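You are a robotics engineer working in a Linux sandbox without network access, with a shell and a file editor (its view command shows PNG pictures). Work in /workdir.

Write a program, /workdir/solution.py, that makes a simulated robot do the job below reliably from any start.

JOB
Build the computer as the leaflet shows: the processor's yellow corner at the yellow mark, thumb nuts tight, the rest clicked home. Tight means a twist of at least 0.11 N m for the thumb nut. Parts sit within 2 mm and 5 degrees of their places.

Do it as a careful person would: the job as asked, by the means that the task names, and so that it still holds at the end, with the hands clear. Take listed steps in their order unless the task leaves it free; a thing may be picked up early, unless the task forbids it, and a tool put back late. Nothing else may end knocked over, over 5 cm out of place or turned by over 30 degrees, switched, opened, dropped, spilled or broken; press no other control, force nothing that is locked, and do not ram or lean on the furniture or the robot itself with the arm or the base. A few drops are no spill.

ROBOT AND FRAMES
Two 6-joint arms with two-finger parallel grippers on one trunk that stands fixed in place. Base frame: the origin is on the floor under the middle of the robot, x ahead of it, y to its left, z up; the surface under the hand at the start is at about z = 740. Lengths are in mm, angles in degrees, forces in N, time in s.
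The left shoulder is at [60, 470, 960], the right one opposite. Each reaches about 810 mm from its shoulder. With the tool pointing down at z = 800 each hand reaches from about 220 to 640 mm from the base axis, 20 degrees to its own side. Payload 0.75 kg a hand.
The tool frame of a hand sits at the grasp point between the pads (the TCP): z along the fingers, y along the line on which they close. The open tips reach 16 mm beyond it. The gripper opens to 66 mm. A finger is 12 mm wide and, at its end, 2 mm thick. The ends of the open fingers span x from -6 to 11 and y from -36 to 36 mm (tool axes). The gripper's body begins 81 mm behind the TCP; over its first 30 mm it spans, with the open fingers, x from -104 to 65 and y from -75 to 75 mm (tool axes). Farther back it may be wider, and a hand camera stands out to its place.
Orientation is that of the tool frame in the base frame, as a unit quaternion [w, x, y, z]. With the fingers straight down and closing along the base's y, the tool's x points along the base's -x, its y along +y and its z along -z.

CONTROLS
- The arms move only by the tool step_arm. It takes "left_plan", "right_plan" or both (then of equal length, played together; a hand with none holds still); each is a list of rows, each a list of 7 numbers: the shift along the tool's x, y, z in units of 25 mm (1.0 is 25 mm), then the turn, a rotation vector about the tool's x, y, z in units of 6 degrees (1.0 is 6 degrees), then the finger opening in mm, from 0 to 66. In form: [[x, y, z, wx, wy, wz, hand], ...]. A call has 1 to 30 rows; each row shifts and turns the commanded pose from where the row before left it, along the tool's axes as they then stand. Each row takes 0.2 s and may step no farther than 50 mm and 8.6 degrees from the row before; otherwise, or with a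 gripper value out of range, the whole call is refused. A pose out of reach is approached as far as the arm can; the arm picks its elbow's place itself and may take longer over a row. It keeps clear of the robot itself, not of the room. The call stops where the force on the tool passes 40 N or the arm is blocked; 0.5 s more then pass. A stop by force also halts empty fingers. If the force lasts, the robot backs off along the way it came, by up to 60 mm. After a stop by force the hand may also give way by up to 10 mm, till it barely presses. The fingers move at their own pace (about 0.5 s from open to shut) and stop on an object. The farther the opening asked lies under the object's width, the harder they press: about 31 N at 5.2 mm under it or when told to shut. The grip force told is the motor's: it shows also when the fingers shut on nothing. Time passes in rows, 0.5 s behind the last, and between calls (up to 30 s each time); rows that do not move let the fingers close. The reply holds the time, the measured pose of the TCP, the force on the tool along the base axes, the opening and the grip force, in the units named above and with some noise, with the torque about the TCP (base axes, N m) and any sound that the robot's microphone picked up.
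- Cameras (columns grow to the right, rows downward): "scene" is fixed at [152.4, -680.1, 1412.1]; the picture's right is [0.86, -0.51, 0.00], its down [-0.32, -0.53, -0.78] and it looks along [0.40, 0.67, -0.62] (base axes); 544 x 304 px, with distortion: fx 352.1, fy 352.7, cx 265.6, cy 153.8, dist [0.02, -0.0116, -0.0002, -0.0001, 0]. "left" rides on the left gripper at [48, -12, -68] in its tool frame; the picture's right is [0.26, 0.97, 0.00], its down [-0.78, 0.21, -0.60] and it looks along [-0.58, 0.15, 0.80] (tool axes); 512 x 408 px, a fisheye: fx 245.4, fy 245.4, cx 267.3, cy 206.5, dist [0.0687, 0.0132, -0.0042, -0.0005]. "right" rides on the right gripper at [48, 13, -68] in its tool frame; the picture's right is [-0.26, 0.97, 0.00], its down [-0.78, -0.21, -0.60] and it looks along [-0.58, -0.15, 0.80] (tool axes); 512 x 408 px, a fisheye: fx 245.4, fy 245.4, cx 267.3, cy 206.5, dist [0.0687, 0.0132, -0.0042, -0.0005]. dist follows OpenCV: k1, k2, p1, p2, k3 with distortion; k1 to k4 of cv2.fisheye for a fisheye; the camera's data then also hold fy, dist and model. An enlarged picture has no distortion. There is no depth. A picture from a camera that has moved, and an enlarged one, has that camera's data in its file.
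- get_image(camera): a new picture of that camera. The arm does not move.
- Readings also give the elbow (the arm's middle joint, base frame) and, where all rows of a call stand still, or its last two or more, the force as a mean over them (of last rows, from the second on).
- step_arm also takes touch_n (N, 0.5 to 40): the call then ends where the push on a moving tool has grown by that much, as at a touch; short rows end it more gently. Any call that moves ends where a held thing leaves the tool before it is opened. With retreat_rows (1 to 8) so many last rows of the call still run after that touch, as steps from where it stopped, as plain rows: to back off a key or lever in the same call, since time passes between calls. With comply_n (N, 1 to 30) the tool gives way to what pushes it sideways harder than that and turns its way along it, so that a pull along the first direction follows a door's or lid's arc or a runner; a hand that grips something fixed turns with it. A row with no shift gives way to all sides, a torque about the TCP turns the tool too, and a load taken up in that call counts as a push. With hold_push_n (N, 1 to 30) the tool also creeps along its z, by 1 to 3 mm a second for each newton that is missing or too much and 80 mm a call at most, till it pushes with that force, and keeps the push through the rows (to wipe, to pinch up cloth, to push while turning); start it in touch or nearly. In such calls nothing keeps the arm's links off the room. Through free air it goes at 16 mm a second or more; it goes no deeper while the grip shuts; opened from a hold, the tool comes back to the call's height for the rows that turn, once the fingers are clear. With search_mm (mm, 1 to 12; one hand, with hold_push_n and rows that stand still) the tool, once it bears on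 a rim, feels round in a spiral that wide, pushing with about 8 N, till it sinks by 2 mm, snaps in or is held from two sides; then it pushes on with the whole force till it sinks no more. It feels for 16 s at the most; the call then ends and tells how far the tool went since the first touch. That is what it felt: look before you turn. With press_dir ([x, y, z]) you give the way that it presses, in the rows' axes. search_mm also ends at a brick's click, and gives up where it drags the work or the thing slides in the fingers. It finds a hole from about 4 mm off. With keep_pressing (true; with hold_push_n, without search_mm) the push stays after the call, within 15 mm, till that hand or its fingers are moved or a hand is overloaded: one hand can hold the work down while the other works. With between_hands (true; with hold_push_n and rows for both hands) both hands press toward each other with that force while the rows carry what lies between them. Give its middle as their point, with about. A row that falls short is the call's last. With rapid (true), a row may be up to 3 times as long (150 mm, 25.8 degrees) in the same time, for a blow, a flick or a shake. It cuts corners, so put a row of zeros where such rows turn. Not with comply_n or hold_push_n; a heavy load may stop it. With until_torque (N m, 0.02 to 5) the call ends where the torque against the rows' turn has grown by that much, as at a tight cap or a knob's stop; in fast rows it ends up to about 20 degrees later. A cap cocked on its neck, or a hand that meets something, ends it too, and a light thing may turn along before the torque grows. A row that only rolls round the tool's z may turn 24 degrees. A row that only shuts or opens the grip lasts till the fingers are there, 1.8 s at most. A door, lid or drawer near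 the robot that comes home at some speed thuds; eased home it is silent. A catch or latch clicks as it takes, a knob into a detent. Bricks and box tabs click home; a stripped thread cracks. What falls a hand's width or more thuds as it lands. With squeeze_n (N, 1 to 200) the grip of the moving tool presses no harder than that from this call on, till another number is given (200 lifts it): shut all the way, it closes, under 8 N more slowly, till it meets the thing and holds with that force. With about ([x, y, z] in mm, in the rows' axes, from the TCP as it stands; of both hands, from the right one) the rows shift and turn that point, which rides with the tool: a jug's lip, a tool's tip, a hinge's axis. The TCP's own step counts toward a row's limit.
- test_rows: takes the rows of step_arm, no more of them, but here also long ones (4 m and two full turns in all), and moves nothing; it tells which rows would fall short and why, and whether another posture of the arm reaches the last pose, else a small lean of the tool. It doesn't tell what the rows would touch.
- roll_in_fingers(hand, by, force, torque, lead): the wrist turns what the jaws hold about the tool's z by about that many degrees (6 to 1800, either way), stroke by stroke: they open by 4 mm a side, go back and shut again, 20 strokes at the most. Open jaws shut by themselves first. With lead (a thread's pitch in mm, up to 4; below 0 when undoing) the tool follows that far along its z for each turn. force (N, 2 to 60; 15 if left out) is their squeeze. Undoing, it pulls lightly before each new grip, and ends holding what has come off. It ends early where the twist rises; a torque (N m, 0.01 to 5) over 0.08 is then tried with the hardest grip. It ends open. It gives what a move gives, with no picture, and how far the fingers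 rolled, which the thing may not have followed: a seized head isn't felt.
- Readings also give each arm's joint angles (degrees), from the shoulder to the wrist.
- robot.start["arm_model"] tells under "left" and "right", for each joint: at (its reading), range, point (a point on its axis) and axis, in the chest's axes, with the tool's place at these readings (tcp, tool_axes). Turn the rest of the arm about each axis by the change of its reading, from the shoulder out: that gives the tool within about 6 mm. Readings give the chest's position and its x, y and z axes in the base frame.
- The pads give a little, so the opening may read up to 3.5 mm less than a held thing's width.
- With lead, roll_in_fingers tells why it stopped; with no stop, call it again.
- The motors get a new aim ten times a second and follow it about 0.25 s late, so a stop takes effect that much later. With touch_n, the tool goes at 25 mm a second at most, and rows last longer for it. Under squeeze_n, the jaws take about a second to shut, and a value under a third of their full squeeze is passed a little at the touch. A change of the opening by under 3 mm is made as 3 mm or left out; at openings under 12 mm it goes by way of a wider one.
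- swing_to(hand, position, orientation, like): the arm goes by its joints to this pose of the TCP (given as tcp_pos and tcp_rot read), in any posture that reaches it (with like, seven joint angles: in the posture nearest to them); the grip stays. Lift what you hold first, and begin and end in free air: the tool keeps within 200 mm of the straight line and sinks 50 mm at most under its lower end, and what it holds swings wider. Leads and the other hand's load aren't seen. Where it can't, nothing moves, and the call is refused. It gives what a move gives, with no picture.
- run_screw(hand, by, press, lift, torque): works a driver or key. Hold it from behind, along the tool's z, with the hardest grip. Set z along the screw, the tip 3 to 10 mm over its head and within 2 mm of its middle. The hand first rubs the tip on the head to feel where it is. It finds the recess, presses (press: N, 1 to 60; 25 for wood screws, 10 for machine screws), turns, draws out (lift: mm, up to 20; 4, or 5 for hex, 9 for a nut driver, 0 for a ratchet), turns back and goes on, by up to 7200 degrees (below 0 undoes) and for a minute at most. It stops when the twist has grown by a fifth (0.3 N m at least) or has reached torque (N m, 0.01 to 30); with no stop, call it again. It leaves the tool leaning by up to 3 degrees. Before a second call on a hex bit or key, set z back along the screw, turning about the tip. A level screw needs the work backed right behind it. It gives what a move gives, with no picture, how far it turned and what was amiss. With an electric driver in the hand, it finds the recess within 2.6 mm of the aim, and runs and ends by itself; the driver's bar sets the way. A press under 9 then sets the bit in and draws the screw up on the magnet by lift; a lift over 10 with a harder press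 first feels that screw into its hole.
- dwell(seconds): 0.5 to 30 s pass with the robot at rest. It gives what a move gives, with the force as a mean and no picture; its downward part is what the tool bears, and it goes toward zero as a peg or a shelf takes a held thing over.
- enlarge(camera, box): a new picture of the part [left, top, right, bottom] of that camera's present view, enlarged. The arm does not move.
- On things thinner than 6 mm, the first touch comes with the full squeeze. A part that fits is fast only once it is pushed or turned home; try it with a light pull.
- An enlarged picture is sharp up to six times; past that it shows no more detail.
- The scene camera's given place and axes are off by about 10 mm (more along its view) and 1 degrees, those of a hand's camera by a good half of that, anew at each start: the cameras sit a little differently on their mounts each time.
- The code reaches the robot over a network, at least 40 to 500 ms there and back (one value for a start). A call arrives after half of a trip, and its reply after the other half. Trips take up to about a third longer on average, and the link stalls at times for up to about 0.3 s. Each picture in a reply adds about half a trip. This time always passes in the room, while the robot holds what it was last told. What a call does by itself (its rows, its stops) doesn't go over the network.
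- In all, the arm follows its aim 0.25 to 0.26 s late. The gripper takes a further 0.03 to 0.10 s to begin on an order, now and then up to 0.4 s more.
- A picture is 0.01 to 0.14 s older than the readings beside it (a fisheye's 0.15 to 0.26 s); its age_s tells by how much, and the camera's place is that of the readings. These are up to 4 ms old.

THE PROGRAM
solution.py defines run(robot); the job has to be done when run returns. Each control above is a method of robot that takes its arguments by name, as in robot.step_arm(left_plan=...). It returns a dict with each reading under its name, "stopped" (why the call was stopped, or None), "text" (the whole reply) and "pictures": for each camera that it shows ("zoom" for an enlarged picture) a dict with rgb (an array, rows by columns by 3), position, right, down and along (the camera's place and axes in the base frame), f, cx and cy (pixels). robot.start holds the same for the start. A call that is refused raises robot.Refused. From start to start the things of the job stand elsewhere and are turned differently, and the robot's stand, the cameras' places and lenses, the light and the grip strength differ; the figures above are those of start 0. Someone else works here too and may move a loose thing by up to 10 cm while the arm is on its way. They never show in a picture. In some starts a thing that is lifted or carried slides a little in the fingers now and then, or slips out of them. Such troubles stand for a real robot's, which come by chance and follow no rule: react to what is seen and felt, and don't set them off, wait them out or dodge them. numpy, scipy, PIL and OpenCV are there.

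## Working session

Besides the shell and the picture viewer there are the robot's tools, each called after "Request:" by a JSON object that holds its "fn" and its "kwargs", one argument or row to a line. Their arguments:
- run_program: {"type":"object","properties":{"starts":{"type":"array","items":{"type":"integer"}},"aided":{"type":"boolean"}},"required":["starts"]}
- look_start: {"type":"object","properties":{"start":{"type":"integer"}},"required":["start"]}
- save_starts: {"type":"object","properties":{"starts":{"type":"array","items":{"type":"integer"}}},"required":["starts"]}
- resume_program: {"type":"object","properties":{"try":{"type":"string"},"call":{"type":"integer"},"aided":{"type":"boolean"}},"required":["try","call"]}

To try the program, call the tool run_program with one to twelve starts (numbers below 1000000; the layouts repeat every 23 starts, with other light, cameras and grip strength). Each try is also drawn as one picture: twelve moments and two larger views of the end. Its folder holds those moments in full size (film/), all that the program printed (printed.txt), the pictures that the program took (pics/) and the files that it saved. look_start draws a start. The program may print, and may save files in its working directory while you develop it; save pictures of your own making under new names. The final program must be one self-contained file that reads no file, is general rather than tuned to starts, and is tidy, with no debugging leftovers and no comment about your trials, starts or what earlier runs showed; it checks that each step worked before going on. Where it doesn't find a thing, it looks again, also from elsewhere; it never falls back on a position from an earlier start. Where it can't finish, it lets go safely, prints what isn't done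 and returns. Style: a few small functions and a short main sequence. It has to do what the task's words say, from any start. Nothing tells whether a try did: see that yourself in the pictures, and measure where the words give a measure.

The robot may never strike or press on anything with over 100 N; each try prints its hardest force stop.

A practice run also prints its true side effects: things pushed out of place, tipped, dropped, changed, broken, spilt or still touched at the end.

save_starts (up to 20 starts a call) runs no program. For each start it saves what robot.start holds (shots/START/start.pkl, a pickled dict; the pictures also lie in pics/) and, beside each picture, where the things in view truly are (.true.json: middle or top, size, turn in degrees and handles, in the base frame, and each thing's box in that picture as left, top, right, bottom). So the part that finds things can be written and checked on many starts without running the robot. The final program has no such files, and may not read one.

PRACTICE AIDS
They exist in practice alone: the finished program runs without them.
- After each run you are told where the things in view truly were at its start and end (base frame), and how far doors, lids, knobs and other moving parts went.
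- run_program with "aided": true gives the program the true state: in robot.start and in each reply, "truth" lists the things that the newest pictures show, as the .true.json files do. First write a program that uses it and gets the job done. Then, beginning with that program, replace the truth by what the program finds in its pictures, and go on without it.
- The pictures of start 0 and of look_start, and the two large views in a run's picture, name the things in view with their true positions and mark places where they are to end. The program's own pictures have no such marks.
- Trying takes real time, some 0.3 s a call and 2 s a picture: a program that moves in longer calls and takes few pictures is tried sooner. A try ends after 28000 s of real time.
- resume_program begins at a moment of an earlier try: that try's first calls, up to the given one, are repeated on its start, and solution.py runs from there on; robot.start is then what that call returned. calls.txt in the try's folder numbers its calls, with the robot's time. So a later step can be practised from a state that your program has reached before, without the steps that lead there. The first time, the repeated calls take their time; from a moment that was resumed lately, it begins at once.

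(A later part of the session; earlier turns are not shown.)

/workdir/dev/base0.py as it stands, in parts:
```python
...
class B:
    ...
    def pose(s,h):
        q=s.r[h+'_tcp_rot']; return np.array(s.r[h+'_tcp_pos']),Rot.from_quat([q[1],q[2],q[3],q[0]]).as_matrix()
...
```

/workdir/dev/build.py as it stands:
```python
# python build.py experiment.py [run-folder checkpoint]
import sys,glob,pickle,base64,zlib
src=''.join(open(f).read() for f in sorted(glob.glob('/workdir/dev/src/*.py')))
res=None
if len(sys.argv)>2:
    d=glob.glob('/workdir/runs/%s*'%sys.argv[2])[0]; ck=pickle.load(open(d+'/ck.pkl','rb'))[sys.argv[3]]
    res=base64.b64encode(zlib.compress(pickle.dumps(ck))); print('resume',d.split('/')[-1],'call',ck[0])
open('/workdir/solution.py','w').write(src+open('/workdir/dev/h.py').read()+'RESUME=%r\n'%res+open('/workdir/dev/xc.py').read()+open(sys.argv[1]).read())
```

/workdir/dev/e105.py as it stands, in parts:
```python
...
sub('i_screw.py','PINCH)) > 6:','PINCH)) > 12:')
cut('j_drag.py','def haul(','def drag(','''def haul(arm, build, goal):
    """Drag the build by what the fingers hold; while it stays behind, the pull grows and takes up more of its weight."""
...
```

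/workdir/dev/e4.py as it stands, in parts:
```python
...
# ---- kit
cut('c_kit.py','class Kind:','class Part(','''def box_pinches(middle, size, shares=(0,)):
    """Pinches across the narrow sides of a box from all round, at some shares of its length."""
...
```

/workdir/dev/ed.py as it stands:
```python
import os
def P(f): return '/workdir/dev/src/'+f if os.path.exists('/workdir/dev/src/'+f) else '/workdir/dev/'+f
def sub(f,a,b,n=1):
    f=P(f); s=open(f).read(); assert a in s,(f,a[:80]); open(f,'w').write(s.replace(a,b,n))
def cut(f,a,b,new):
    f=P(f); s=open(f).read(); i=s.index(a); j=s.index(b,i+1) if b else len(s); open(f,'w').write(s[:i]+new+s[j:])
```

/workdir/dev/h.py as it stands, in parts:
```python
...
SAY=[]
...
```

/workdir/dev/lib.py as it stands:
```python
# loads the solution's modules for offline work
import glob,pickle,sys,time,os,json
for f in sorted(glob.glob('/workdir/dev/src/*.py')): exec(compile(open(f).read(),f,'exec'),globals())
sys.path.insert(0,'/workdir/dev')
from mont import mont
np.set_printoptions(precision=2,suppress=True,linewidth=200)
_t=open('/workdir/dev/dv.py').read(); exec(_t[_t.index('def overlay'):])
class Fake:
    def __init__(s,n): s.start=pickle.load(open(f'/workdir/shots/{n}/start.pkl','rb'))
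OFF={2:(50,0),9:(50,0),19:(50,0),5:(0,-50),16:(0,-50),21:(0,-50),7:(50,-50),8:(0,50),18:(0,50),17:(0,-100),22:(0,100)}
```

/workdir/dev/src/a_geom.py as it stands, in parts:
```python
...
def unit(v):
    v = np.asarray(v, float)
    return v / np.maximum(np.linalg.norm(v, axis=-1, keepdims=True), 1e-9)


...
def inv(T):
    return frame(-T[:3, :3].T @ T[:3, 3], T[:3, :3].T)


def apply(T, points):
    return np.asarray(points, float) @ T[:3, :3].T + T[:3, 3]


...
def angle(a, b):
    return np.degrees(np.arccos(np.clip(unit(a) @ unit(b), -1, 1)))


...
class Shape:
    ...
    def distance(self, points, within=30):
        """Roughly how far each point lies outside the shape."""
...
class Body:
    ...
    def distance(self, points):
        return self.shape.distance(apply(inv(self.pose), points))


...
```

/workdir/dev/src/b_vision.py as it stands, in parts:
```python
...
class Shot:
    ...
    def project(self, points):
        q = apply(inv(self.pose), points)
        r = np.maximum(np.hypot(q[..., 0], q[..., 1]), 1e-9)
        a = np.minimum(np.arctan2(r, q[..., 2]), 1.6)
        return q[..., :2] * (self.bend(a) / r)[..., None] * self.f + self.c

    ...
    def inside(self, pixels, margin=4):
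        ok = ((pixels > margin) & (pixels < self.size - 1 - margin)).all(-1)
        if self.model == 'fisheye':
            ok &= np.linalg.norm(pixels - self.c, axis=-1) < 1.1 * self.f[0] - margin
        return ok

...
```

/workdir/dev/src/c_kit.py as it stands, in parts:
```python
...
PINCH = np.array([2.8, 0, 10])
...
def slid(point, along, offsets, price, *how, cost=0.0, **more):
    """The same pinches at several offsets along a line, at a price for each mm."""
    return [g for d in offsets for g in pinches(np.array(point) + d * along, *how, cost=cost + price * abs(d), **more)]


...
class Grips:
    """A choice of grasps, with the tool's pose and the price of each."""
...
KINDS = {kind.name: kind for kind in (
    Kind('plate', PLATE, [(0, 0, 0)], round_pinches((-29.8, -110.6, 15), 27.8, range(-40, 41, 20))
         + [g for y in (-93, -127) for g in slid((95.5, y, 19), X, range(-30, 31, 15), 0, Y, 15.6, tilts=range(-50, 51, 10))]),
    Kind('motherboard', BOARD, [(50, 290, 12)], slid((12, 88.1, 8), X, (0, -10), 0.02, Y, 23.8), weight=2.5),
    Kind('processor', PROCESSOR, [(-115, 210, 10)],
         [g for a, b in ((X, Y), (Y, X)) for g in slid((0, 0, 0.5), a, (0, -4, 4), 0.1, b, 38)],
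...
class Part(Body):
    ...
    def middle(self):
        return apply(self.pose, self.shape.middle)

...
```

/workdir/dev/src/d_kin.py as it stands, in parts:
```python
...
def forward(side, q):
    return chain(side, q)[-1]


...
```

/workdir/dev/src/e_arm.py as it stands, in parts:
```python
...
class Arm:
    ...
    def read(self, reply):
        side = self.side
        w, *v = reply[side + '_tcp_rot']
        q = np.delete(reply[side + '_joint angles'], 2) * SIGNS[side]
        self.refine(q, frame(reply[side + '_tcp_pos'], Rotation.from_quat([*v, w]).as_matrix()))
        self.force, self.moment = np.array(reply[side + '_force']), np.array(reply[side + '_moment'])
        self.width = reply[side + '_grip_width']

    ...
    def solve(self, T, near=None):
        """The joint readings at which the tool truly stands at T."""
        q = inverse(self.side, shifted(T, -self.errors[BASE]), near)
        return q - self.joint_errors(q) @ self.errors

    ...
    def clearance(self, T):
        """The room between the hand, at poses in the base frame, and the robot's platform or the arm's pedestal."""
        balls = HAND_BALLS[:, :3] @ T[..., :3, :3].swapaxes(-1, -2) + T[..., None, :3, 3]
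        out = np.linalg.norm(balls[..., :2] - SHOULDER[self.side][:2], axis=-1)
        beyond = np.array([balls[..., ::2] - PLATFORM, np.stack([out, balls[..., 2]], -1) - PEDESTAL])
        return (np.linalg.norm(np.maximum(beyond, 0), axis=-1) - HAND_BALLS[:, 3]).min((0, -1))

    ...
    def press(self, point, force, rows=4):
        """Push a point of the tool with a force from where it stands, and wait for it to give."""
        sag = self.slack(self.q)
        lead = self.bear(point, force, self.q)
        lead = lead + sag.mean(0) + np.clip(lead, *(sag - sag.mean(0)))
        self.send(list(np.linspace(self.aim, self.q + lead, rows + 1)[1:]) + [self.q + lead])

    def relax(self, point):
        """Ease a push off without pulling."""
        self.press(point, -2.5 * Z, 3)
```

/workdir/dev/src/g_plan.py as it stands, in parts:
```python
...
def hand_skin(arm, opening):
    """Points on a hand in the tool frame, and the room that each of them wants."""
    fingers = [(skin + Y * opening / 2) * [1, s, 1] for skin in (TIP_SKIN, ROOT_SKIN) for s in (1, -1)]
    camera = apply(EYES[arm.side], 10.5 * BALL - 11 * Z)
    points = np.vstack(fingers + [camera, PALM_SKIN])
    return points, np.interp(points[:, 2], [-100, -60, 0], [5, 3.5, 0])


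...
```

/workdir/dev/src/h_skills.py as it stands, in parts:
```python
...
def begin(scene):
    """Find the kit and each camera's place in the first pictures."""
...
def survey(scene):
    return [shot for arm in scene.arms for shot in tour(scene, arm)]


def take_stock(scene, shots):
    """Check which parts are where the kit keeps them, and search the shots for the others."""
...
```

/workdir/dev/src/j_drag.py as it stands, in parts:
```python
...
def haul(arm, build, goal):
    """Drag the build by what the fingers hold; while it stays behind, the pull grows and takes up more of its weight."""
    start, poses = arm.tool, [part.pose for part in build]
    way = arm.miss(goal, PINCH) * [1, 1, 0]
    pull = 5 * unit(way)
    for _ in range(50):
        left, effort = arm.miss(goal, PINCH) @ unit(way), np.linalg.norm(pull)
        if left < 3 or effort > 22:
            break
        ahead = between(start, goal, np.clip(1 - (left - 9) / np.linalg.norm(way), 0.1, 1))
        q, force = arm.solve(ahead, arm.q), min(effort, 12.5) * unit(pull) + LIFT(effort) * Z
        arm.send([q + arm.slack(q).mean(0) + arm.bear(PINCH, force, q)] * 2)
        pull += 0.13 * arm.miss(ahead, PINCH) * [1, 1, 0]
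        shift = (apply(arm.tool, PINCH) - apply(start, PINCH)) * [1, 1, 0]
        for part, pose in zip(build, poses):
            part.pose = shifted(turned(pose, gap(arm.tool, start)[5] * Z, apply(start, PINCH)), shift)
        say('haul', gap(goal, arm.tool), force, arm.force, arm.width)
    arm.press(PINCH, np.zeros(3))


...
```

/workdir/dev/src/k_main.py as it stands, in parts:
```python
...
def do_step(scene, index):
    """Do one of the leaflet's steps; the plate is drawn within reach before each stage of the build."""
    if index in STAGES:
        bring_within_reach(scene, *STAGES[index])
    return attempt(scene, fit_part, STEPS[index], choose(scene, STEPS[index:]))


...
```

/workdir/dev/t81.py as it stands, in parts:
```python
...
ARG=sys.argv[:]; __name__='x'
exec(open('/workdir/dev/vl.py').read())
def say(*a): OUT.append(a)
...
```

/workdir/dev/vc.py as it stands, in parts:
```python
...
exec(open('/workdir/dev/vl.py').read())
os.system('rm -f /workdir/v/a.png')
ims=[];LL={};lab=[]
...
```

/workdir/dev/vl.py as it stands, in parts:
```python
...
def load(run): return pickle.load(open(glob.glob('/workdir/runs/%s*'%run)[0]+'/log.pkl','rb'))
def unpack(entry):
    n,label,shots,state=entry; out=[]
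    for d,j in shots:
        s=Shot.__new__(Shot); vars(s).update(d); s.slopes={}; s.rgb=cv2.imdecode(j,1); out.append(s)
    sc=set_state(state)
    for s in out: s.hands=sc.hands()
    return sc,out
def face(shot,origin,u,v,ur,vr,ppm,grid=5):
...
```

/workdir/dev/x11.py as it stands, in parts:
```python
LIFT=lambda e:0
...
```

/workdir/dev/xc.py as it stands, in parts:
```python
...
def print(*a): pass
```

```bash
cd /workdir/dev; cat > t82.py <<'EOF'
import sys,re
ARG=sys.argv[:]; __name__='x'
exec(open('/workdir/dev/vl.py').read())
L=load('047_start225'); ims=[]
p=np.array([-190.67,34.45,2.73])
for e in L:
    if e[0]>400: break
    if not e[2]: continue
    sc,shots=unpack(e); s=shots[0]; px=s.project(p)
    if s.inside(px,15):
        im=face(s,p,-Y,X,(-70,70),(-50,50),1.6,grid=50); cv2.putText(im,'%d %s'%(e[0],e[1][:6]),(3,150),0,.5,(255,255,0),1); ims.append(im)
print(len(ims)); ims=ims[-20:] if len(ims)<21 else ims[4:24]
while len(ims)%5: ims.append(ims[0]*0)
cv2.imwrite('/workdir/v/a.png',np.vstack([np.hstack(ims[i:i+5]) for i in range(0,len(ims),5)]))
EOF
python t82.py
```

```text
16
```

View /workdir/v/a.png

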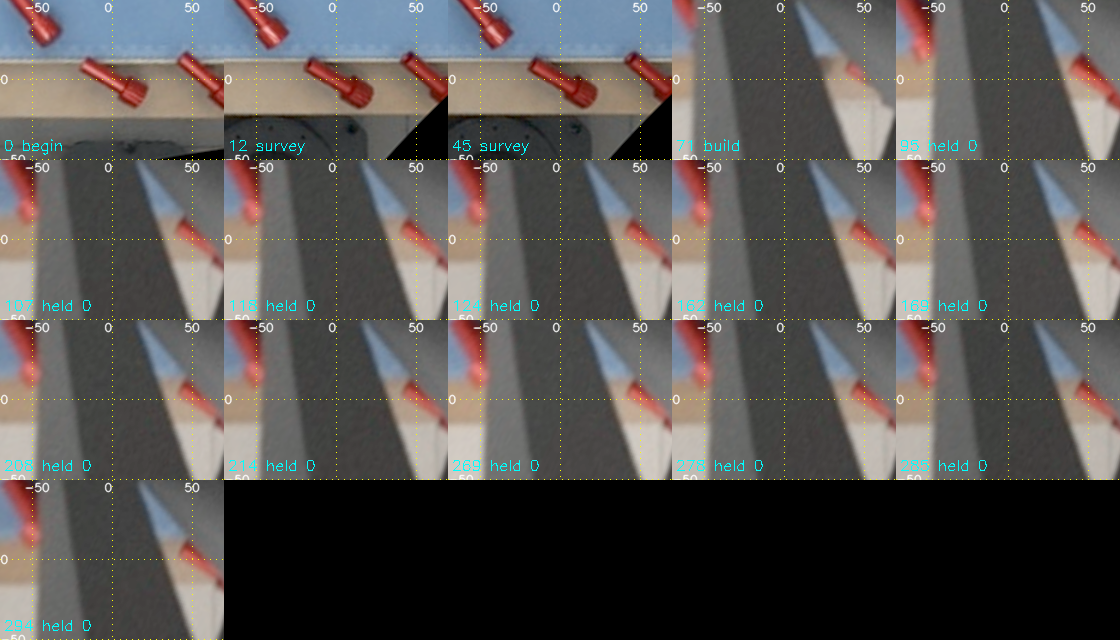

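```bash
cd /workdir/dev; grep -B3 -A2 "thud" /workdir/runs/045_start225/say.txt | cut -c1-200 | head -20; echo; grep -l thud /workdir/runs/0[2-4]*/say.txt | tr '\n' ' '; grep -B2 -A1 "thud" /workdir/runs/047_start225/say.txt | cut -c1-160; sed -n 84,88p /workdir/runs/047_start225/calls.txt | cut -c1-200; ls /workdir/runs/047_start225/film
```

```text
[50 121s] pick look 0.82 [ 0.16 -0.29 -0.39  0.    0.   -0.05]
[51 125s] at grasp True [-0.21 -0.44  0.44 -0.07  0.08 -0.36]
[52 126s] gripped 23.8 [ 0.1  -0.35  0.05 -0.03 -0.04 -0.39] [-2.6 -0.6  5.5]
   #53 step_arm: heard: thud
[62 145s] slide 0.11 None
[62 145s] sight False [False, True] [ 4.82 -5.35 54.19 -1.4  -1.56 -0.19] [ 0.1   0.    0.05 -0.   -0.04 -0.  ]

/workdir/runs/040_start52/say.txt /workdir/runs/041_start48/say.txt /workdir/runs/041_start76/say.txt /workdir/runs/042_start181/say.txt /workdir/runs/045_start225/say.txt /workdir/runs/047_start225/say.txt [84 198s] at grasp [ 0.1  -0.39  0.7  -0.02 -0.07  0.01]
[85 199s] gripped 23.8 [-0.02 -0.26 -0.05 -0.25 -0.02 -0.01] [0.1 0.2 4.1]
   #86 step_arm: heard: thud
[92 215s] locate left 13 False 1.3 0.42 15 0.6
84 197.9 s step_arm
85 199.2 s step_arm
86 201.6 s step_arm
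87 206.3 s step_arm
88 207.4 s swing_to
00_0s.png
01_42s.png
02_83s.png
03_169s.png
04_249s.png
05_342s.png
06_468s.png
07_642s.png
08_846s.png
09_1055s.png
10_1235s.png
11_1380s.png
```

```bash
cd /workdir/dev; for r in 040_start52 041_start48 041_start76 042_start181; do echo == $r; grep -B2 -A1 "thud" /workdir/runs/$r/say.txt | cut -c1-170 | head -8; done; python - <<'EOF'
import cv2,numpy as np
ims=[cv2.imread('/workdir/runs/047_start225/film/'+f) for f in ('03_169s.png','04_249s.png')]
print(ims[0].shape); cv2.imwrite('/workdir/v/a.png',np.hstack(ims))
EOF
```

```text
== 040_start52
[50 98s] gripped 23.8 [-0.42  0.2  -0.06  0.09  0.05 -0.2 ] [-1.1 -1.   6. ]
[54 102s] lifted True 23.8 [-0.36  0.45 -0.64 -0.04  0.13 -0.07] [ 49.88 290.26  34.73  -0.32   0.15  -0.  ] [ 0.5 -0.7 -5.1]
   #55 step_arm: heard: thud | stopped in row 9 (left hand): the held thing left the tool; the commanded pose is now the measured one
Traceback (most recent call last):
== 041_start48
[514 635s] gripped 23.8 [-0.33 -0.15  0.48 -0.    0.05 -0.04] [-3.9  0.9  0.6]
[518 639s] lifted True 23.8 [-0.33  0.08 -0.15 -0.02  0.01  0.  ] [ 1.5 -0.6 -4.3]
   #521 step_arm: heard: thud | stopped in row 4 (left hand): the held thing left the tool; the commanded pose is now the measured one
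[521 647s] TROUBLE the motherboard slipped out of the fingers
== 041_start76
[52 112s] gripped 23.8 [-0.04  0.03  0.58  0.17  0.45 -0.24] [-0.9 -0.3 -0.3]
[55 116s] lifted True 23.8 [ 0.35  0.06  0.38 -0.32  1.04 -0.12] [ 1.3 -1.  -5.5]
   #58 step_arm: heard: thud | stopped in row 8 (left hand): the held thing left the tool; the commanded pose is now the measured one
[58 124s] TROUBLE the motherboard slipped out of the fingers
== 042_start181
[1355 2344s] gripped 49.0 [ 0.66 -1.64  2.37 -0.29 -0.17  0.01] [ 0.3  0.7 -0.5]
[1359 2348s] lifted True 49.0 [ 0.25 -1.62  1.5  -0.23 -0.02 -0.06] [-1.   0.  -1.1]
   #1362 step_arm: heard: thud | stopped in row 9 (left hand): the held thing left the tool; the commanded pose is now the measured one
[1362 2354s] TROUBLE the fan slipped out of the fingers
(400, 640, 3)
```

View /workdir/v/a.png

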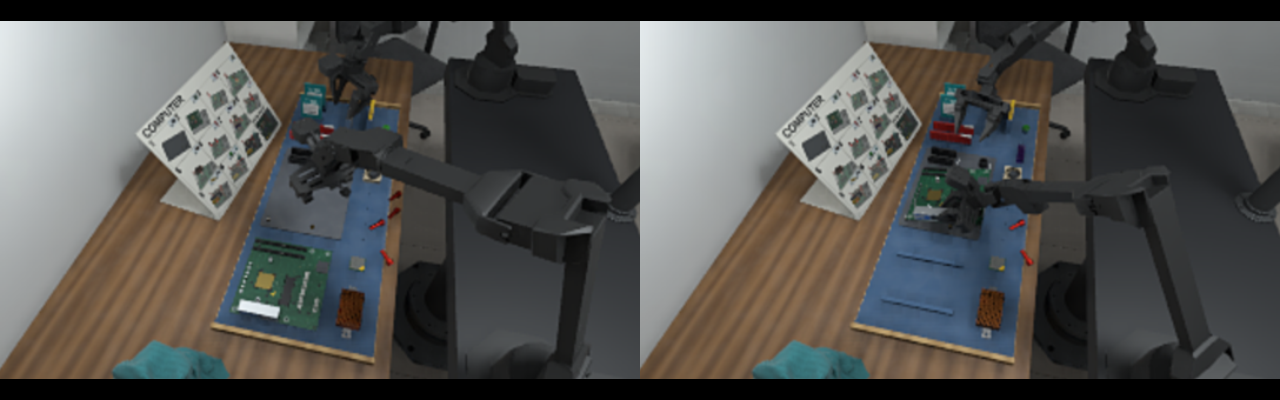

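```bash
cd /workdir/dev; cat > e106.py <<'EOF'
from ed import *
sub('j_drag.py','''        q, force = arm.solve(ahead, arm.q), min(effort, 12.5) * unit(pull) + LIFT(effort) * Z
''','''        q, force = arm.solve(ahead, arm.q), min(effort, 11.5) * unit(pull) + np.clip(2 * effort - 14, 0, 14) * Z
''')
sub('j_drag.py','effort > 22:','effort > 19:')
sub('j_drag.py','    arm.press(PINCH, np.zeros(3))\n','    arm.relax(PINCH)\n')
EOF
python e106.py; cat > x12.py <<'EOF'
def experiment(scene):
    kind=KINDS['motherboard']; kind.usual=kind.every=Grips(slid((24, 88.1, 8), X, (0,), 0.02, Y, 23.8))
    begin(scene); take_stock(scene,survey(scene))
    try: do_step(scene,0)
    finally: builtins.print([l[:150] for l in SAY if 'thud' in l or 'INSTALL' in l or 'TROUBLE' in l],[re.findall(r'\[([^\]]*)\]',l)[-1] for l in SAY if 'sight' in l][:2])
T0=time.time()
LAST=16; WALL=900
EOF
python build.py x12.py
```

```text
(no output)
```

Request:
{"fn": "run_program", "kwargs": {
  "starts": [225,183,220,48]
}}

```text
start 225: the program ran to its end; ended at 323 s after 182 calls; force stops 0; side effects: pc nut2 on the floor; picture: runs/048_start225/film.png
truly, at the start (base frame, mm): green motherboard middle [550.0, 320.0, 775.0], turned -90.0 degrees; processor middle [385.0, 240.0, 760.0], turned -90.0 degrees; copper cooler middle [385.0, 360.0, 766.0], turned -90.0 degrees; thumb nut middle [316.0, 205.0, 752.0], turned 123.0 degrees; thumb nut middle [350.0, 115.0, 756.0], turned 109.0 degrees; thumb nut middle [309.0, 64.0, 751.0], turned -127.0 degrees; thumb nut middle [310.0, 5.0, 752.0], turned 152.0 degrees; cooler fan middle [380.0, -60.0, 755.0], turned -90.0 degrees; purple heat sink middle [365.0, -155.0, 755.0], turned -90.0 degrees; memory stick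 middle [590.0, -165.0, 768.0], turned -90.0 degrees; memory stick middle [590.0, -210.0, 768.0], turned -90.0 degrees; graphics card middle [480.0, -287.0, 787.0], turned -90.0 degrees; sound card middle [415.0, -291.0, 780.0], turned -90.0 degrees; teal drive middle [610.0, -270.0, 798.0], turned -90.0 degrees; teal drive middle [610.0, -330.0, 798.0], turned -90.0 degrees; green power button middle [360.0, -260.0, 761.0], turned -90.0 degrees
truly, at the end (base frame, mm): green motherboard middle [549.0, 71.0, 781.0], turned -91.0 degrees; processor middle [385.0, 240.0, 760.0], turned -90.0 degrees; copper cooler middle [385.0, 360.0, 766.0], turned -90.0 degrees; thumb nut middle [316.0, 205.0, 752.0], turned 106.0 degrees; thumb nut middle [350.0, 115.0, 756.0], turned 109.0 degrees; thumb nut middle [310.0, 5.0, 751.0], turned 152.0 degrees; cooler fan middle [380.0, -60.0, 755.0], turned -90.0 degrees; purple heat sink middle [365.0, -155.0, 755.0], turned -90.0 degrees; memory stick middle [590.0, -165.0, 768.0], turned -90.0 degrees; memory stick middle [590.0, -210.0, 768.0], turned -90.0 degrees; graphics card middle [480.0, -287.0, 787.0], turned -90.0 degrees; sound card middle [415.0, -291.0, 780.0], turned -90.0 degrees; teal drive middle [610.0, -270.0, 798.0], turned -90.0 degrees; teal drive middle [610.0, -330.0, 798.0], turned -90.0 degrees; green power button middle [360.0, -260.0, 761.0], turned -90.0 degrees; computer frame middle [549.0, 30.0, 764.0], turned -91.0 degrees
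['[33 68s] INSTALL motherboard left 0.12 [ 25.02  88.1   24.13   0.   170.     0.  ] 10.0 12.820859507736188'] [' -0.26   0.36  -1.87   1.11 -49.81   0.01', '  1.7    0.01   0.21  -0.68 -53.11  -0.44']

start 183: the program ran to its end; ended at 352 s after 182 calls; force stops 0; side effects: none; picture: runs/048_start183/film.png
truly, at the start (base frame, mm): green motherboard middle [550.0, 370.0, 775.0], turned -90.0 degrees; processor middle [385.0, 290.0, 760.0], turned -90.0 degrees; copper cooler middle [385.0, 410.0, 766.0], turned -90.0 degrees; thumb nut middle [380.0, 215.0, 769.0], turned -90.0 degrees; thumb nut middle [354.0, 157.0, 756.0], turned 167.0 degrees; thumb nut middle [301.0, 37.0, 751.0], turned -179.0 degrees; thumb nut middle [309.0, -38.0, 752.0], turned -124.0 degrees; cooler fan middle [380.0, -10.0, 755.0], turned -90.0 degrees; purple heat sink middle [300.0, -119.0, 747.0], turned -93.0 degrees; memory stick middle [590.0, -115.0, 768.0], turned -90.0 degrees; memory stick middle [590.0, -160.0, 768.0], turned -90.0 degrees; graphics card middle [480.0, -237.0, 787.0], turned -90.0 degrees; sound card middle [415.0, -241.0, 780.0], turned -90.0 degrees; teal drive middle [610.0, -220.0, 798.0], turned -90.0 degrees; teal drive middle [610.0, -280.0, 798.0], turned -90.0 degrees; green power button middle [388.0, -134.0, 761.0], turned -154.0 degrees
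truly, at the end (base frame, mm): green motherboard middle [545.0, 121.0, 781.0], turned -90.0 degrees; processor middle [385.0, 290.0, 760.0], turned -90.0 degrees; copper cooler middle [385.0, 410.0, 766.0], turned -90.0 degrees; thumb nut middle [380.0, 215.0, 769.0], turned -90.0 degrees; thumb nut middle [353.0, 154.0, 756.0], turned -121.0 degrees; thumb nut middle [300.0, 39.0, 751.0], turned 118.0 degrees; thumb nut middle [310.0, -39.0, 751.0], turned -61.0 degrees; cooler fan middle [380.0, -10.0, 755.0], turned -90.0 degrees; memory stick middle [590.0, -115.0, 768.0], turned -90.0 degrees; memory stick middle [590.0, -160.0, 768.0], turned -90.0 degrees; graphics card middle [480.0, -237.0, 787.0], turned -90.0 degrees; sound card middle [415.0, -241.0, 780.0], turned -90.0 degrees; teal drive middle [610.0, -220.0, 798.0], turned -90.0 degrees; teal drive middle [610.0, -280.0, 798.0], turned -90.0 degrees; computer frame middle [545.0, 80.0, 764.0], turned -90.0 degrees; blue project board middle [500.0, 80.0, 752.0], turned -90.0 degrees
['[33 68s] INSTALL motherboard left 0.06 [ 26.8  88.1  23.    0.  180.    0. ] 0.0 12.43374246368841', '[65 153s] TROUBLE the motherboard has slid too far in the fingers', '[115 247s] INSTALL motherboard left 0.5 [ 22.31  88.1   24.89   0.   155.     0.  ] 25.0 26.62864034744893'] [' 1.64  0.48  1.65 -4.39  6.65 -0.56', '-0.02  0.2   0.83 -0.03 -0.54  0.32']

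start 220: the program ran to its end; ended at 213 s after 98 calls; force stops 0; side effects: none; picture: runs/048_start220/film.png
truly, at the start (base frame, mm): green motherboard middle [550.0, 270.0, 775.0], turned -90.0 degrees; processor middle [385.0, 190.0, 760.0], turned -90.0 degrees; copper cooler middle [385.0, 310.0, 766.0], turned -90.0 degrees; thumb nut middle [380.0, 115.0, 769.0], turned -90.0 degrees; thumb nut middle [409.0, 57.0, 756.0], turned 33.0 degrees; thumb nut middle [336.0, 35.0, 756.0], turned -167.0 degrees; thumb nut middle [304.0, -25.0, 748.0], turned -156.0 degrees; cooler fan middle [380.0, -110.0, 755.0], turned -90.0 degrees; purple heat sink middle [321.0, -383.0, 755.0], turned -51.0 degrees; memory stick middle [590.0, -215.0, 768.0], turned -90.0 degrees; memory stick middle [590.0, -260.0, 768.0], turned -90.0 degrees; graphics card middle [480.0, -337.0, 787.0], turned -90.0 degrees; sound card middle [415.0, -341.0, 780.0], turned -90.0 degrees; teal drive middle [610.0, -320.0, 798.0], turned -90.0 degrees; teal drive middle [610.0, -380.0, 798.0], turned -90.0 degrees; green power button middle [360.0, -310.0, 761.0], turned -90.0 degrees
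truly, at the end (base frame, mm): green motherboard middle [544.0, 21.0, 781.0], turned -90.0 degrees; processor middle [385.0, 190.0, 760.0], turned -90.0 degrees; copper cooler middle [385.0, 310.0, 766.0], turned -90.0 degrees; thumb nut middle [380.0, 115.0, 769.0], turned -90.0 degrees; thumb nut middle [408.0, 59.0, 756.0], turned 101.0 degrees; thumb nut middle [336.0, 37.0, 756.0], turned 128.0 degrees; thumb nut middle [304.0, -25.0, 748.0], turned -156.0 degrees; cooler fan middle [380.0, -110.0, 755.0], turned -90.0 degrees; purple heat sink middle [321.0, -383.0, 755.0], turned -51.0 degrees; memory stick middle [590.0, -215.0, 768.0], turned -90.0 degrees; memory stick middle [590.0, -260.0, 768.0], turned -90.0 degrees; graphics card middle [480.0, -337.0, 787.0], turned -90.0 degrees; sound card middle [415.0, -341.0, 780.0], turned -90.0 degrees; teal drive middle [610.0, -320.0, 798.0], turned -90.0 degrees; teal drive middle [610.0, -380.0, 798.0], turned -90.0 degrees; green power button middle [360.0, -310.0, 761.0], turned -90.0 degrees
['[33 72s] INSTALL motherboard left 0.28 [ 23.21  88.1   24.76   0.   160.     0.  ] 20.0 9.49328482873009'] ['-1.16  0.74  0.46 -1.54 -0.85 -0.53', '-1.55  0.66  0.18 -1.36 -0.72 -0.58']

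start 48: the program ran to its end; ended at 451 s after 281 calls; force stops 0; side effects: none; picture: runs/048_start48/film.png
truly, at the start (base frame, mm): green motherboard middle [600.0, 270.0, 775.0], turned -90.0 degrees; processor middle [435.0, 190.0, 760.0], turned -90.0 degrees; copper cooler middle [435.0, 310.0, 766.0], turned -90.0 degrees; thumb nut middle [361.0, 140.0, 752.0], turned 160.0 degrees; thumb nut middle [383.0, 51.0, 756.0], turned 145.0 degrees; thumb nut middle [362.0, -21.0, 752.0], turned 158.0 degrees; thumb nut middle [385.0, -82.0, 756.0], turned 16.0 degrees; cooler fan middle [430.0, -110.0, 755.0], turned -90.0 degrees; purple heat sink middle [385.0, -400.0, 755.0], turned -117.0 degrees; memory stick middle [640.0, -215.0, 768.0], turned -90.0 degrees; memory stick middle [640.0, -260.0, 768.0], turned -90.0 degrees; graphics card middle [530.0, -338.0, 787.0], turned -90.0 degrees; sound card middle [465.0, -341.0, 780.0], turned -90.0 degrees; teal drive middle [660.0, -320.0, 798.0], turned -90.0 degrees; teal drive middle [660.0, -380.0, 798.0], turned -90.0 degrees; green power button middle [410.0, -310.0, 761.0], turned -90.0 degrees
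truly, at the end (base frame, mm): green motherboard middle [594.0, 22.0, 781.0], turned -90.0 degrees; processor middle [435.0, 190.0, 760.0], turned -90.0 degrees; copper cooler middle [435.0, 310.0, 766.0], turned -90.0 degrees; thumb nut middle [360.0, 141.0, 751.0], turned 153.0 degrees; thumb nut middle [383.0, 51.0, 756.0], turned 145.0 degrees; thumb nut middle [361.0, -22.0, 752.0], turned -158.0 degrees; thumb nut middle [385.0, -81.0, 756.0], turned 16.0 degrees; cooler fan middle [430.0, -110.0, 755.0], turned -90.0 degrees; purple heat sink middle [385.0, -399.0, 755.0], turned -117.0 degrees; memory stick middle [640.0, -215.0, 768.0], turned -90.0 degrees; memory stick middle [640.0, -260.0, 768.0], turned -90.0 degrees; graphics card middle [530.0, -337.0, 787.0], turned -90.0 degrees; sound card middle [465.0, -341.0, 780.0], turned -90.0 degrees; teal drive middle [660.0, -320.0, 798.0], turned -90.0 degrees; teal drive middle [660.0, -380.0, 798.0], turned -90.0 degrees; green power button middle [410.0, -310.0, 761.0], turned -90.0 degrees
['[34 68s] INSTALL motherboard left 0.51 [ 16.58  88.1   22.09 173.87  -0.    46.59] 30.0 7.677825754964395', '[55 133s] TROUBLE the motherboard slipped out of the fingers', '[77 173s] INSTALL motherboard left 0.53 [ 21.42  88.1   24.89   0.   150.     0.  ] 30.0 7.318024899601127'] ['  1.24   0.59   0.89  -0.79 -26.46  -0.77', '  2.13   0.15  -0.05  -0.68 -26.69  -0.88']
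```

```bash
cd /workdir/dev; grep -h "heard\|gripped\|INSTALL" /workdir/runs/048_start225/say.txt | cut -c1-150; python - <<'EOF'
import cv2,numpy as np,glob
fs=sorted(glob.glob('/workdir/runs/048_start225/film/*.png')); ims=[]
for f in fs:
    im=cv2.resize(cv2.imread(f)[150:310,330:450],None,fx=1.7,fy=1.7,interpolation=cv2.INTER_CUBIC); cv2.putText(im,f.split('/')[-1][:-4],(3,15),0,.5,(0,255,255),1); ims.append(im)
cv2.imwrite('/workdir/v/a.png',np.vstack([np.hstack(ims[:6]),np.hstack(ims[6:])]))
EOF
```

```text
[33 68s] INSTALL motherboard left 0.12 [ 25.02  88.1   24.13   0.   170.     0.  ] 10.0 12.820859507736188
[52 130s] gripped 23.8 [-0.06 -0.23 -0.76 -0.   -0.03  0.04] [-0.6 -0.2  1.5]
```

View /workdir/v/a.png

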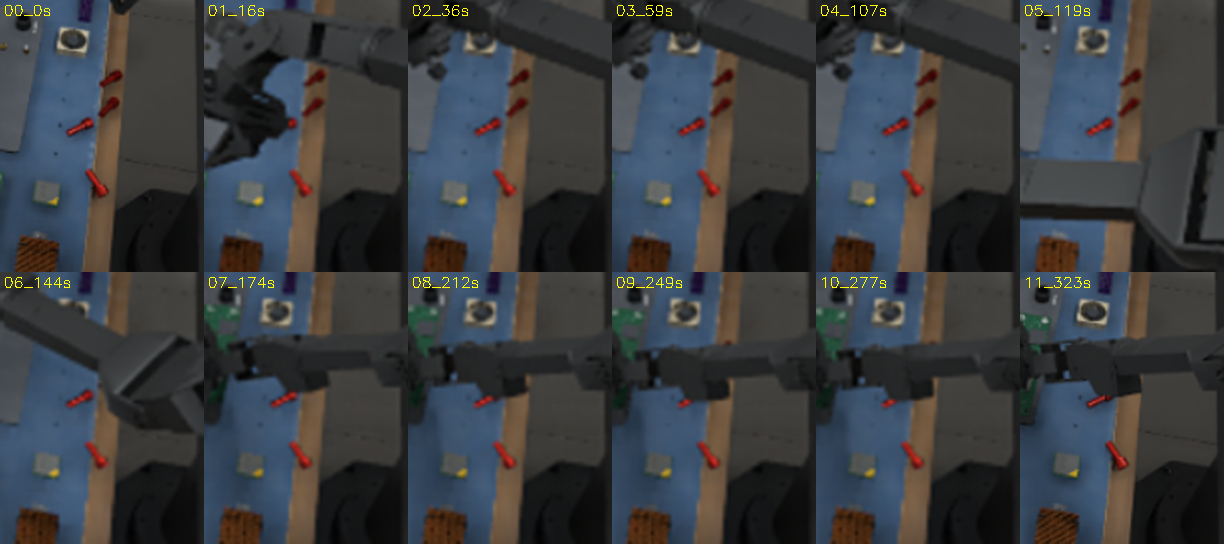

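```bash
cd /workdir/dev; cat > e107.py <<'EOF'
from ed import *
sub('c_kit.py','slid((12, 88.1, 8), X, (0, -10), 0.02, Y, 23.8)','slid((20, 88.1, 8), X, (0, -9, -18), 0.02, Y, 23.8)')
EOF
python e107.py; for s in 218 220 228; do grep -B5 "TROUBLE something" /workdir/runs/045_start$s/say.txt | grep -v "spot\|build" | cut -c1-150; done | grep "INSTALL\|RELAY\|at grasp\|DRAG\|HAND" ; sed -n 30,48p src/c_kit.py | cut -c1-170; grep -n "^NUT" -A3 src/c_kit.py; grep -n "^FINGER\|^PINCH\|^PALM" -A2 src/c_kit.py src/a_geom.py | cut -c1-200
```

```text
[843 1893s] at grasp False [ 0.65  0.02  5.41  0.1  -0.27  0.01]
[890 1976s] at grasp False [ 0.32  0.31  5.77  0.14 -0.02  0.07]
[941 2069s] at grasp False [ 0.71 -1.99  4.03 -0.84 -0.51 -0.  ]
[988 2147s] at grasp False [ 0.76  1.11  5.43  0.27 -0.12  0.17]
[604 1531s] at grasp False [ 2.44 -3.01  7.32 -0.83 -0.63 -0.17]
[264 473s] at grasp False [ 2.25  1.84  6.61  0.35 -0.15 -0.31]
[983 2331s] at grasp False [ 1.55 -1.24  7.52 -0.4  -0.37 -0.05]


BENCH = Shape([
    box(-215, 400, -800, 800, -40, -8, WOOD, weight=0),
    block(0, 0, 355.5, 831.2, -8, 0, BLUE, side=WOOD, weight=0.5),
    *[box(-180, 180, s * 418.3, s * 432, -8, 12.7, WOOD, weight=0.2) for s in (1, -1)],
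    *[disc(-120, y, 2.2, 0, 7, SLATE, sides=6, weight=0) for y in (135, 83, 31, -21)],
    block(-115, 210, 20, 20, 0, 10, BLUE, weight=0), *[block(50, y, 170, 10, 0, 12, BLUE, weight=0) for y in (230, 350)],
    *[block(110, y, 78, 15, 0, 17, SLATE, weight=0) for y in (-300, -360)],
    *[block(90, y, 137, 7, 0, 7.9, SLATE, weight=0) for y in (-195, -240)]])
PLATE = Shape([
    rounded(45, 0, 219.6, 300, 8, 0, 10, GREY, side=DARK),
    *[disc(45.1 + x, 39.8 + y, 5.6, 10, 18.4, (225, 215, 140), sides=6, side=(95, 82, 45)) for x, y in BOARD_HOLES],
    *[disc(45.1 + x, 39.8 + y, 2.4, 18.4, 28.3, STEEL, weight=0.5) for x, y in BOARD_HOLES[:2]],
    *[disc(45.1 + x, 39.8 + y, 2.2, 18.4, 24, GREY, weight=0) for x, y in BOARD_HOLES[2:]],
    disc(-29.8, -110.6, 13.9, 10, 28, DARK, side=BLACK), disc(-29.8, -110.6, 9.6, 28, 28.1, (8, 8, 8)),
    *[wall for y in (-93, -127) for wall in socket(95.5, y, 70.6, 7.6, 4.1, 10, 31.9, colour=GREY)]])
LEAFLET = Shape([box(195, 400, -300, 300, -8, 300, WHITE, weight=0)])

72:NUT = Shape([disc(0, 0, 5.3, 0, 29, RED, side=MAROON), disc(0, 0, 8.8, 29, 41.8, MAROON, side=MAROON),
73-             disc(0, 0, 8.1, 41.8, 43, RED, side=MAROON)])
74-MEMORY = Shape([block(0, 0, 132.2, 7.4, 5.8, 36, ROSE), box(-66.5, -35, -3.8, 3.8, 33.8, 36.1, WHITE),
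75-                block(0, 0, 128, 1.6, 0, 6, OLIVE, weight=0.5)])
src/c_kit.py:84:FINGER = [Solid([(x, y, 15) for x in (-2.2, 7.8) for y in (0, 1.4)]
src/c_kit.py-85-                + [(x, y, -39) for x in (-20.4, 19.3) for y in (4.8, 22.9)], BLACK),
src/c_kit.py-86-          Solid([(x, y, z) for z, xs, ys in ((-39, (-20.4, 19.3), (4.8, 22.9)), (-52, (-25, 29), (6, 28)),
--
src/c_kit.py:88:FINGERS = Shape(FINGER), Shape([Solid(s.points * [1, -1, 1], BLACK, weight=s.weight) for s in FINGER])
src/c_kit.py:89:PALM = Shape([box(-22, 22, -75, 75, -108, -81, BLACK, weight=0), box(-30, 30, -32, 32, -215, -108, BLACK, weight=0),
src/c_kit.py-90-              box(-104, -30, -23, 23, -140, -96, BLACK, weight=0)])
src/c_kit.py-91-
--
src/c_kit.py:93:PINCH = np.array([2.8, 0, 10])
src/c_kit.py-94-
src/c_kit.py-95-
```

```bash
cd /workdir/dev; cat > t83.py <<'EOF'
import sys,re
ARG=sys.argv[:]; __name__='x'
exec(open('/workdir/dev/vl.py').read())
ims=[]
for run,calls in (('045_start218',(843,890,941,988)),('045_start220',(604,)),('045_start228',(264,983))):
    L=load(run)
    for c in calls:
        e=[e for e in L if e[1]=='trouble' and e[0]==c][0]; sc,_=unpack(e)
        pk=[e for e in L if e[1]=='pick' and e[0]<c][-1]; sc2,shots=unpack(pk)
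        nuts=[p for p in sc.parts if p.kind.name=='thumb nut' and not p.fitted]
        arm,nut=min(product(sc.arms,nuts),key=lambda an:np.linalg.norm(apply(an[0].tool,PINCH)-an[1].middle))
        T=arm.tool; tips=np.array([apply(T,[x,s*(arm.width/2),15]) for s in (1,-1) for x in (-2.2,7.8)])
        pts,w=hand_skin(arm,arm.width); P=apply(T,pts); d=sc.bench.distance(P); dn=nut.distance(P)
        print(run[-3:],c,arm.side,'nut',nut.middle.round(1),nut.pose[:3,2].round(2),'open %.0f'%arm.width,'tilt %.0f'%angle(T[:3,2],-Z),'close axis',T[:3,1].round(2),'pinch in nut',apply(inv(nut.pose)@T,PINCH).round(1),'\n   bench %.1f at'%d.min(),pts[d.argmin()].round(0),P[d.argmin()].round(0),'nut %.1f'%dn.min(),pts[dn.argmin()].round(0),'force',arm.force,'clear %.0f'%arm.clearance(forward(arm.side,arm.q)),'q',arm.q.round(0),'aim-q',(arm.aim-arm.q).round(1))
        ims.append(cv2.resize(shots[0].rgb[:,:,::-1],None,fx=.7,fy=.7))
ims.append(ims[0]*0)
cv2.imwrite('/workdir/v/a.png',np.vstack([np.hstack(ims[:4]),np.hstack(ims[4:])]))
EOF
python t83.py
```

```text
218 843 left nut [-194.6   52.5    0.1] [-0.05 -0.99  0.1 ] open 28 tilt 15 close axis [ 1.   -0.05  0.  ] pinch in nut [-5.4  0.7 37.4] 
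   bench 2.1 at [-2. 15. 15.] [-180.   33.    1.] nut 4.2 [  2. -14.  15.] force [-2.4  4.4 20.9] clear 53 q [-65.  57.  56.   6.  79.  24.] aim-q [ 0.3  0.8  0.5 -0.7 -1.4  0.4]
218 890 left nut [-194.9   52.     0.5] [-0.05 -0.99  0.09] open 28 tilt 15 close axis [-1.    0.05  0.  ] pinch in nut [-5.8  0.3 37.1] 
   bench 2.9 at [  8. -15.  15.] [-180.   33.    2.] nut 4.7 [ 8. 14. 15.] force [-3.9  7.  20. ] clear 54 q [ -64.   56.   58.    6.   79. -156.] aim-q [ 0.3  0.8  0.5 -0.3 -1.6  0.4]
218 941 left nut [-194.8   53.     0.7] [-0.05 -0.99  0.1 ] open 29 tilt 4 close axis [ 1.   -0.05  0.01] pinch in nut [-3.8  0.9 38.8] 
   bench 1.8 at [-2. 16. 15.] [-179.   31.    1.] nut 4.5 [  8. -14.  15.] force [-1.4  1.1 15.9] clear 55 q [-63.  49.  71.   2.  62.  27.] aim-q [ 0.2  0.1  0.7  0.  -1.   0.2]
218 988 left nut [-195.    52.5    0.6] [-0.05 -0.99  0.09] open 28 tilt 15 close axis [-1.    0.05 -0.  ] pinch in nut [-5.5  0.7 36.2] 
   bench 2.2 at [  8. -16.  15.] [-180.   34.    1.] nut 4.6 [ 8. 14. 15.] force [-4.9 11.2 19.3] clear 54 q [ -64.   56.   58.    7.   79. -156.] aim-q [-0.4  0.8 -0.2 -0.5 -1.5  0.5]
220 604 left nut [-197.4   -6.5    0.8] [-0.06  0.99  0.09] open 28 tilt 36 close axis [1.   0.06 0.01] pinch in nut [-7.6 -2.3 34.9] 
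   bench 3.7 at [ 8. 16. 15.] [-180.    8.    3.] nut 3.0 [  8. -14.  15.] force [-0.6  0.4 14.5] clear 45 q [-57.  39.  98. -58.  21.  87.] aim-q [ 0.   0.9  0.7  0.6  0.3 -0.4]
228 264 right nut [-194.8   34.    -0.3] [-0.12 -0.99  0.06] open 28 tilt 27 close axis [-0.99  0.12 -0.  ] pinch in nut [-6.7  2.1 35.6] 
   bench 1.6 at [  8. -15.  15.] [-179.   16.    1.] nut 3.1 [ 8. 14. 15.] force [ -5.6 -13.4  20.6] clear 49 q [ 55.  34. 107.  39.  21. -65.] aim-q [ 0.7  1.  -0.4  1.4 -0.5 -1.1]
228 983 left nut [-118.8   60.7    8.4] [0.56 0.82 0.11] open 29 tilt 16 close axis [-0.78  0.57 -0.27] pinch in nut [-7.5 -2.1 37. ] 
   bench 1.3 at [-2. 16. 15.] [-117.   84.    8.] nut 2.0 [-2. 15. 15.] force [-4.2  6.5 20.2] clear 128 q [ -55.   45.   78.   -0.   39. -113.] aim-q [-0.4  1.   0.2 -0.  -1.1 -0.6]
```

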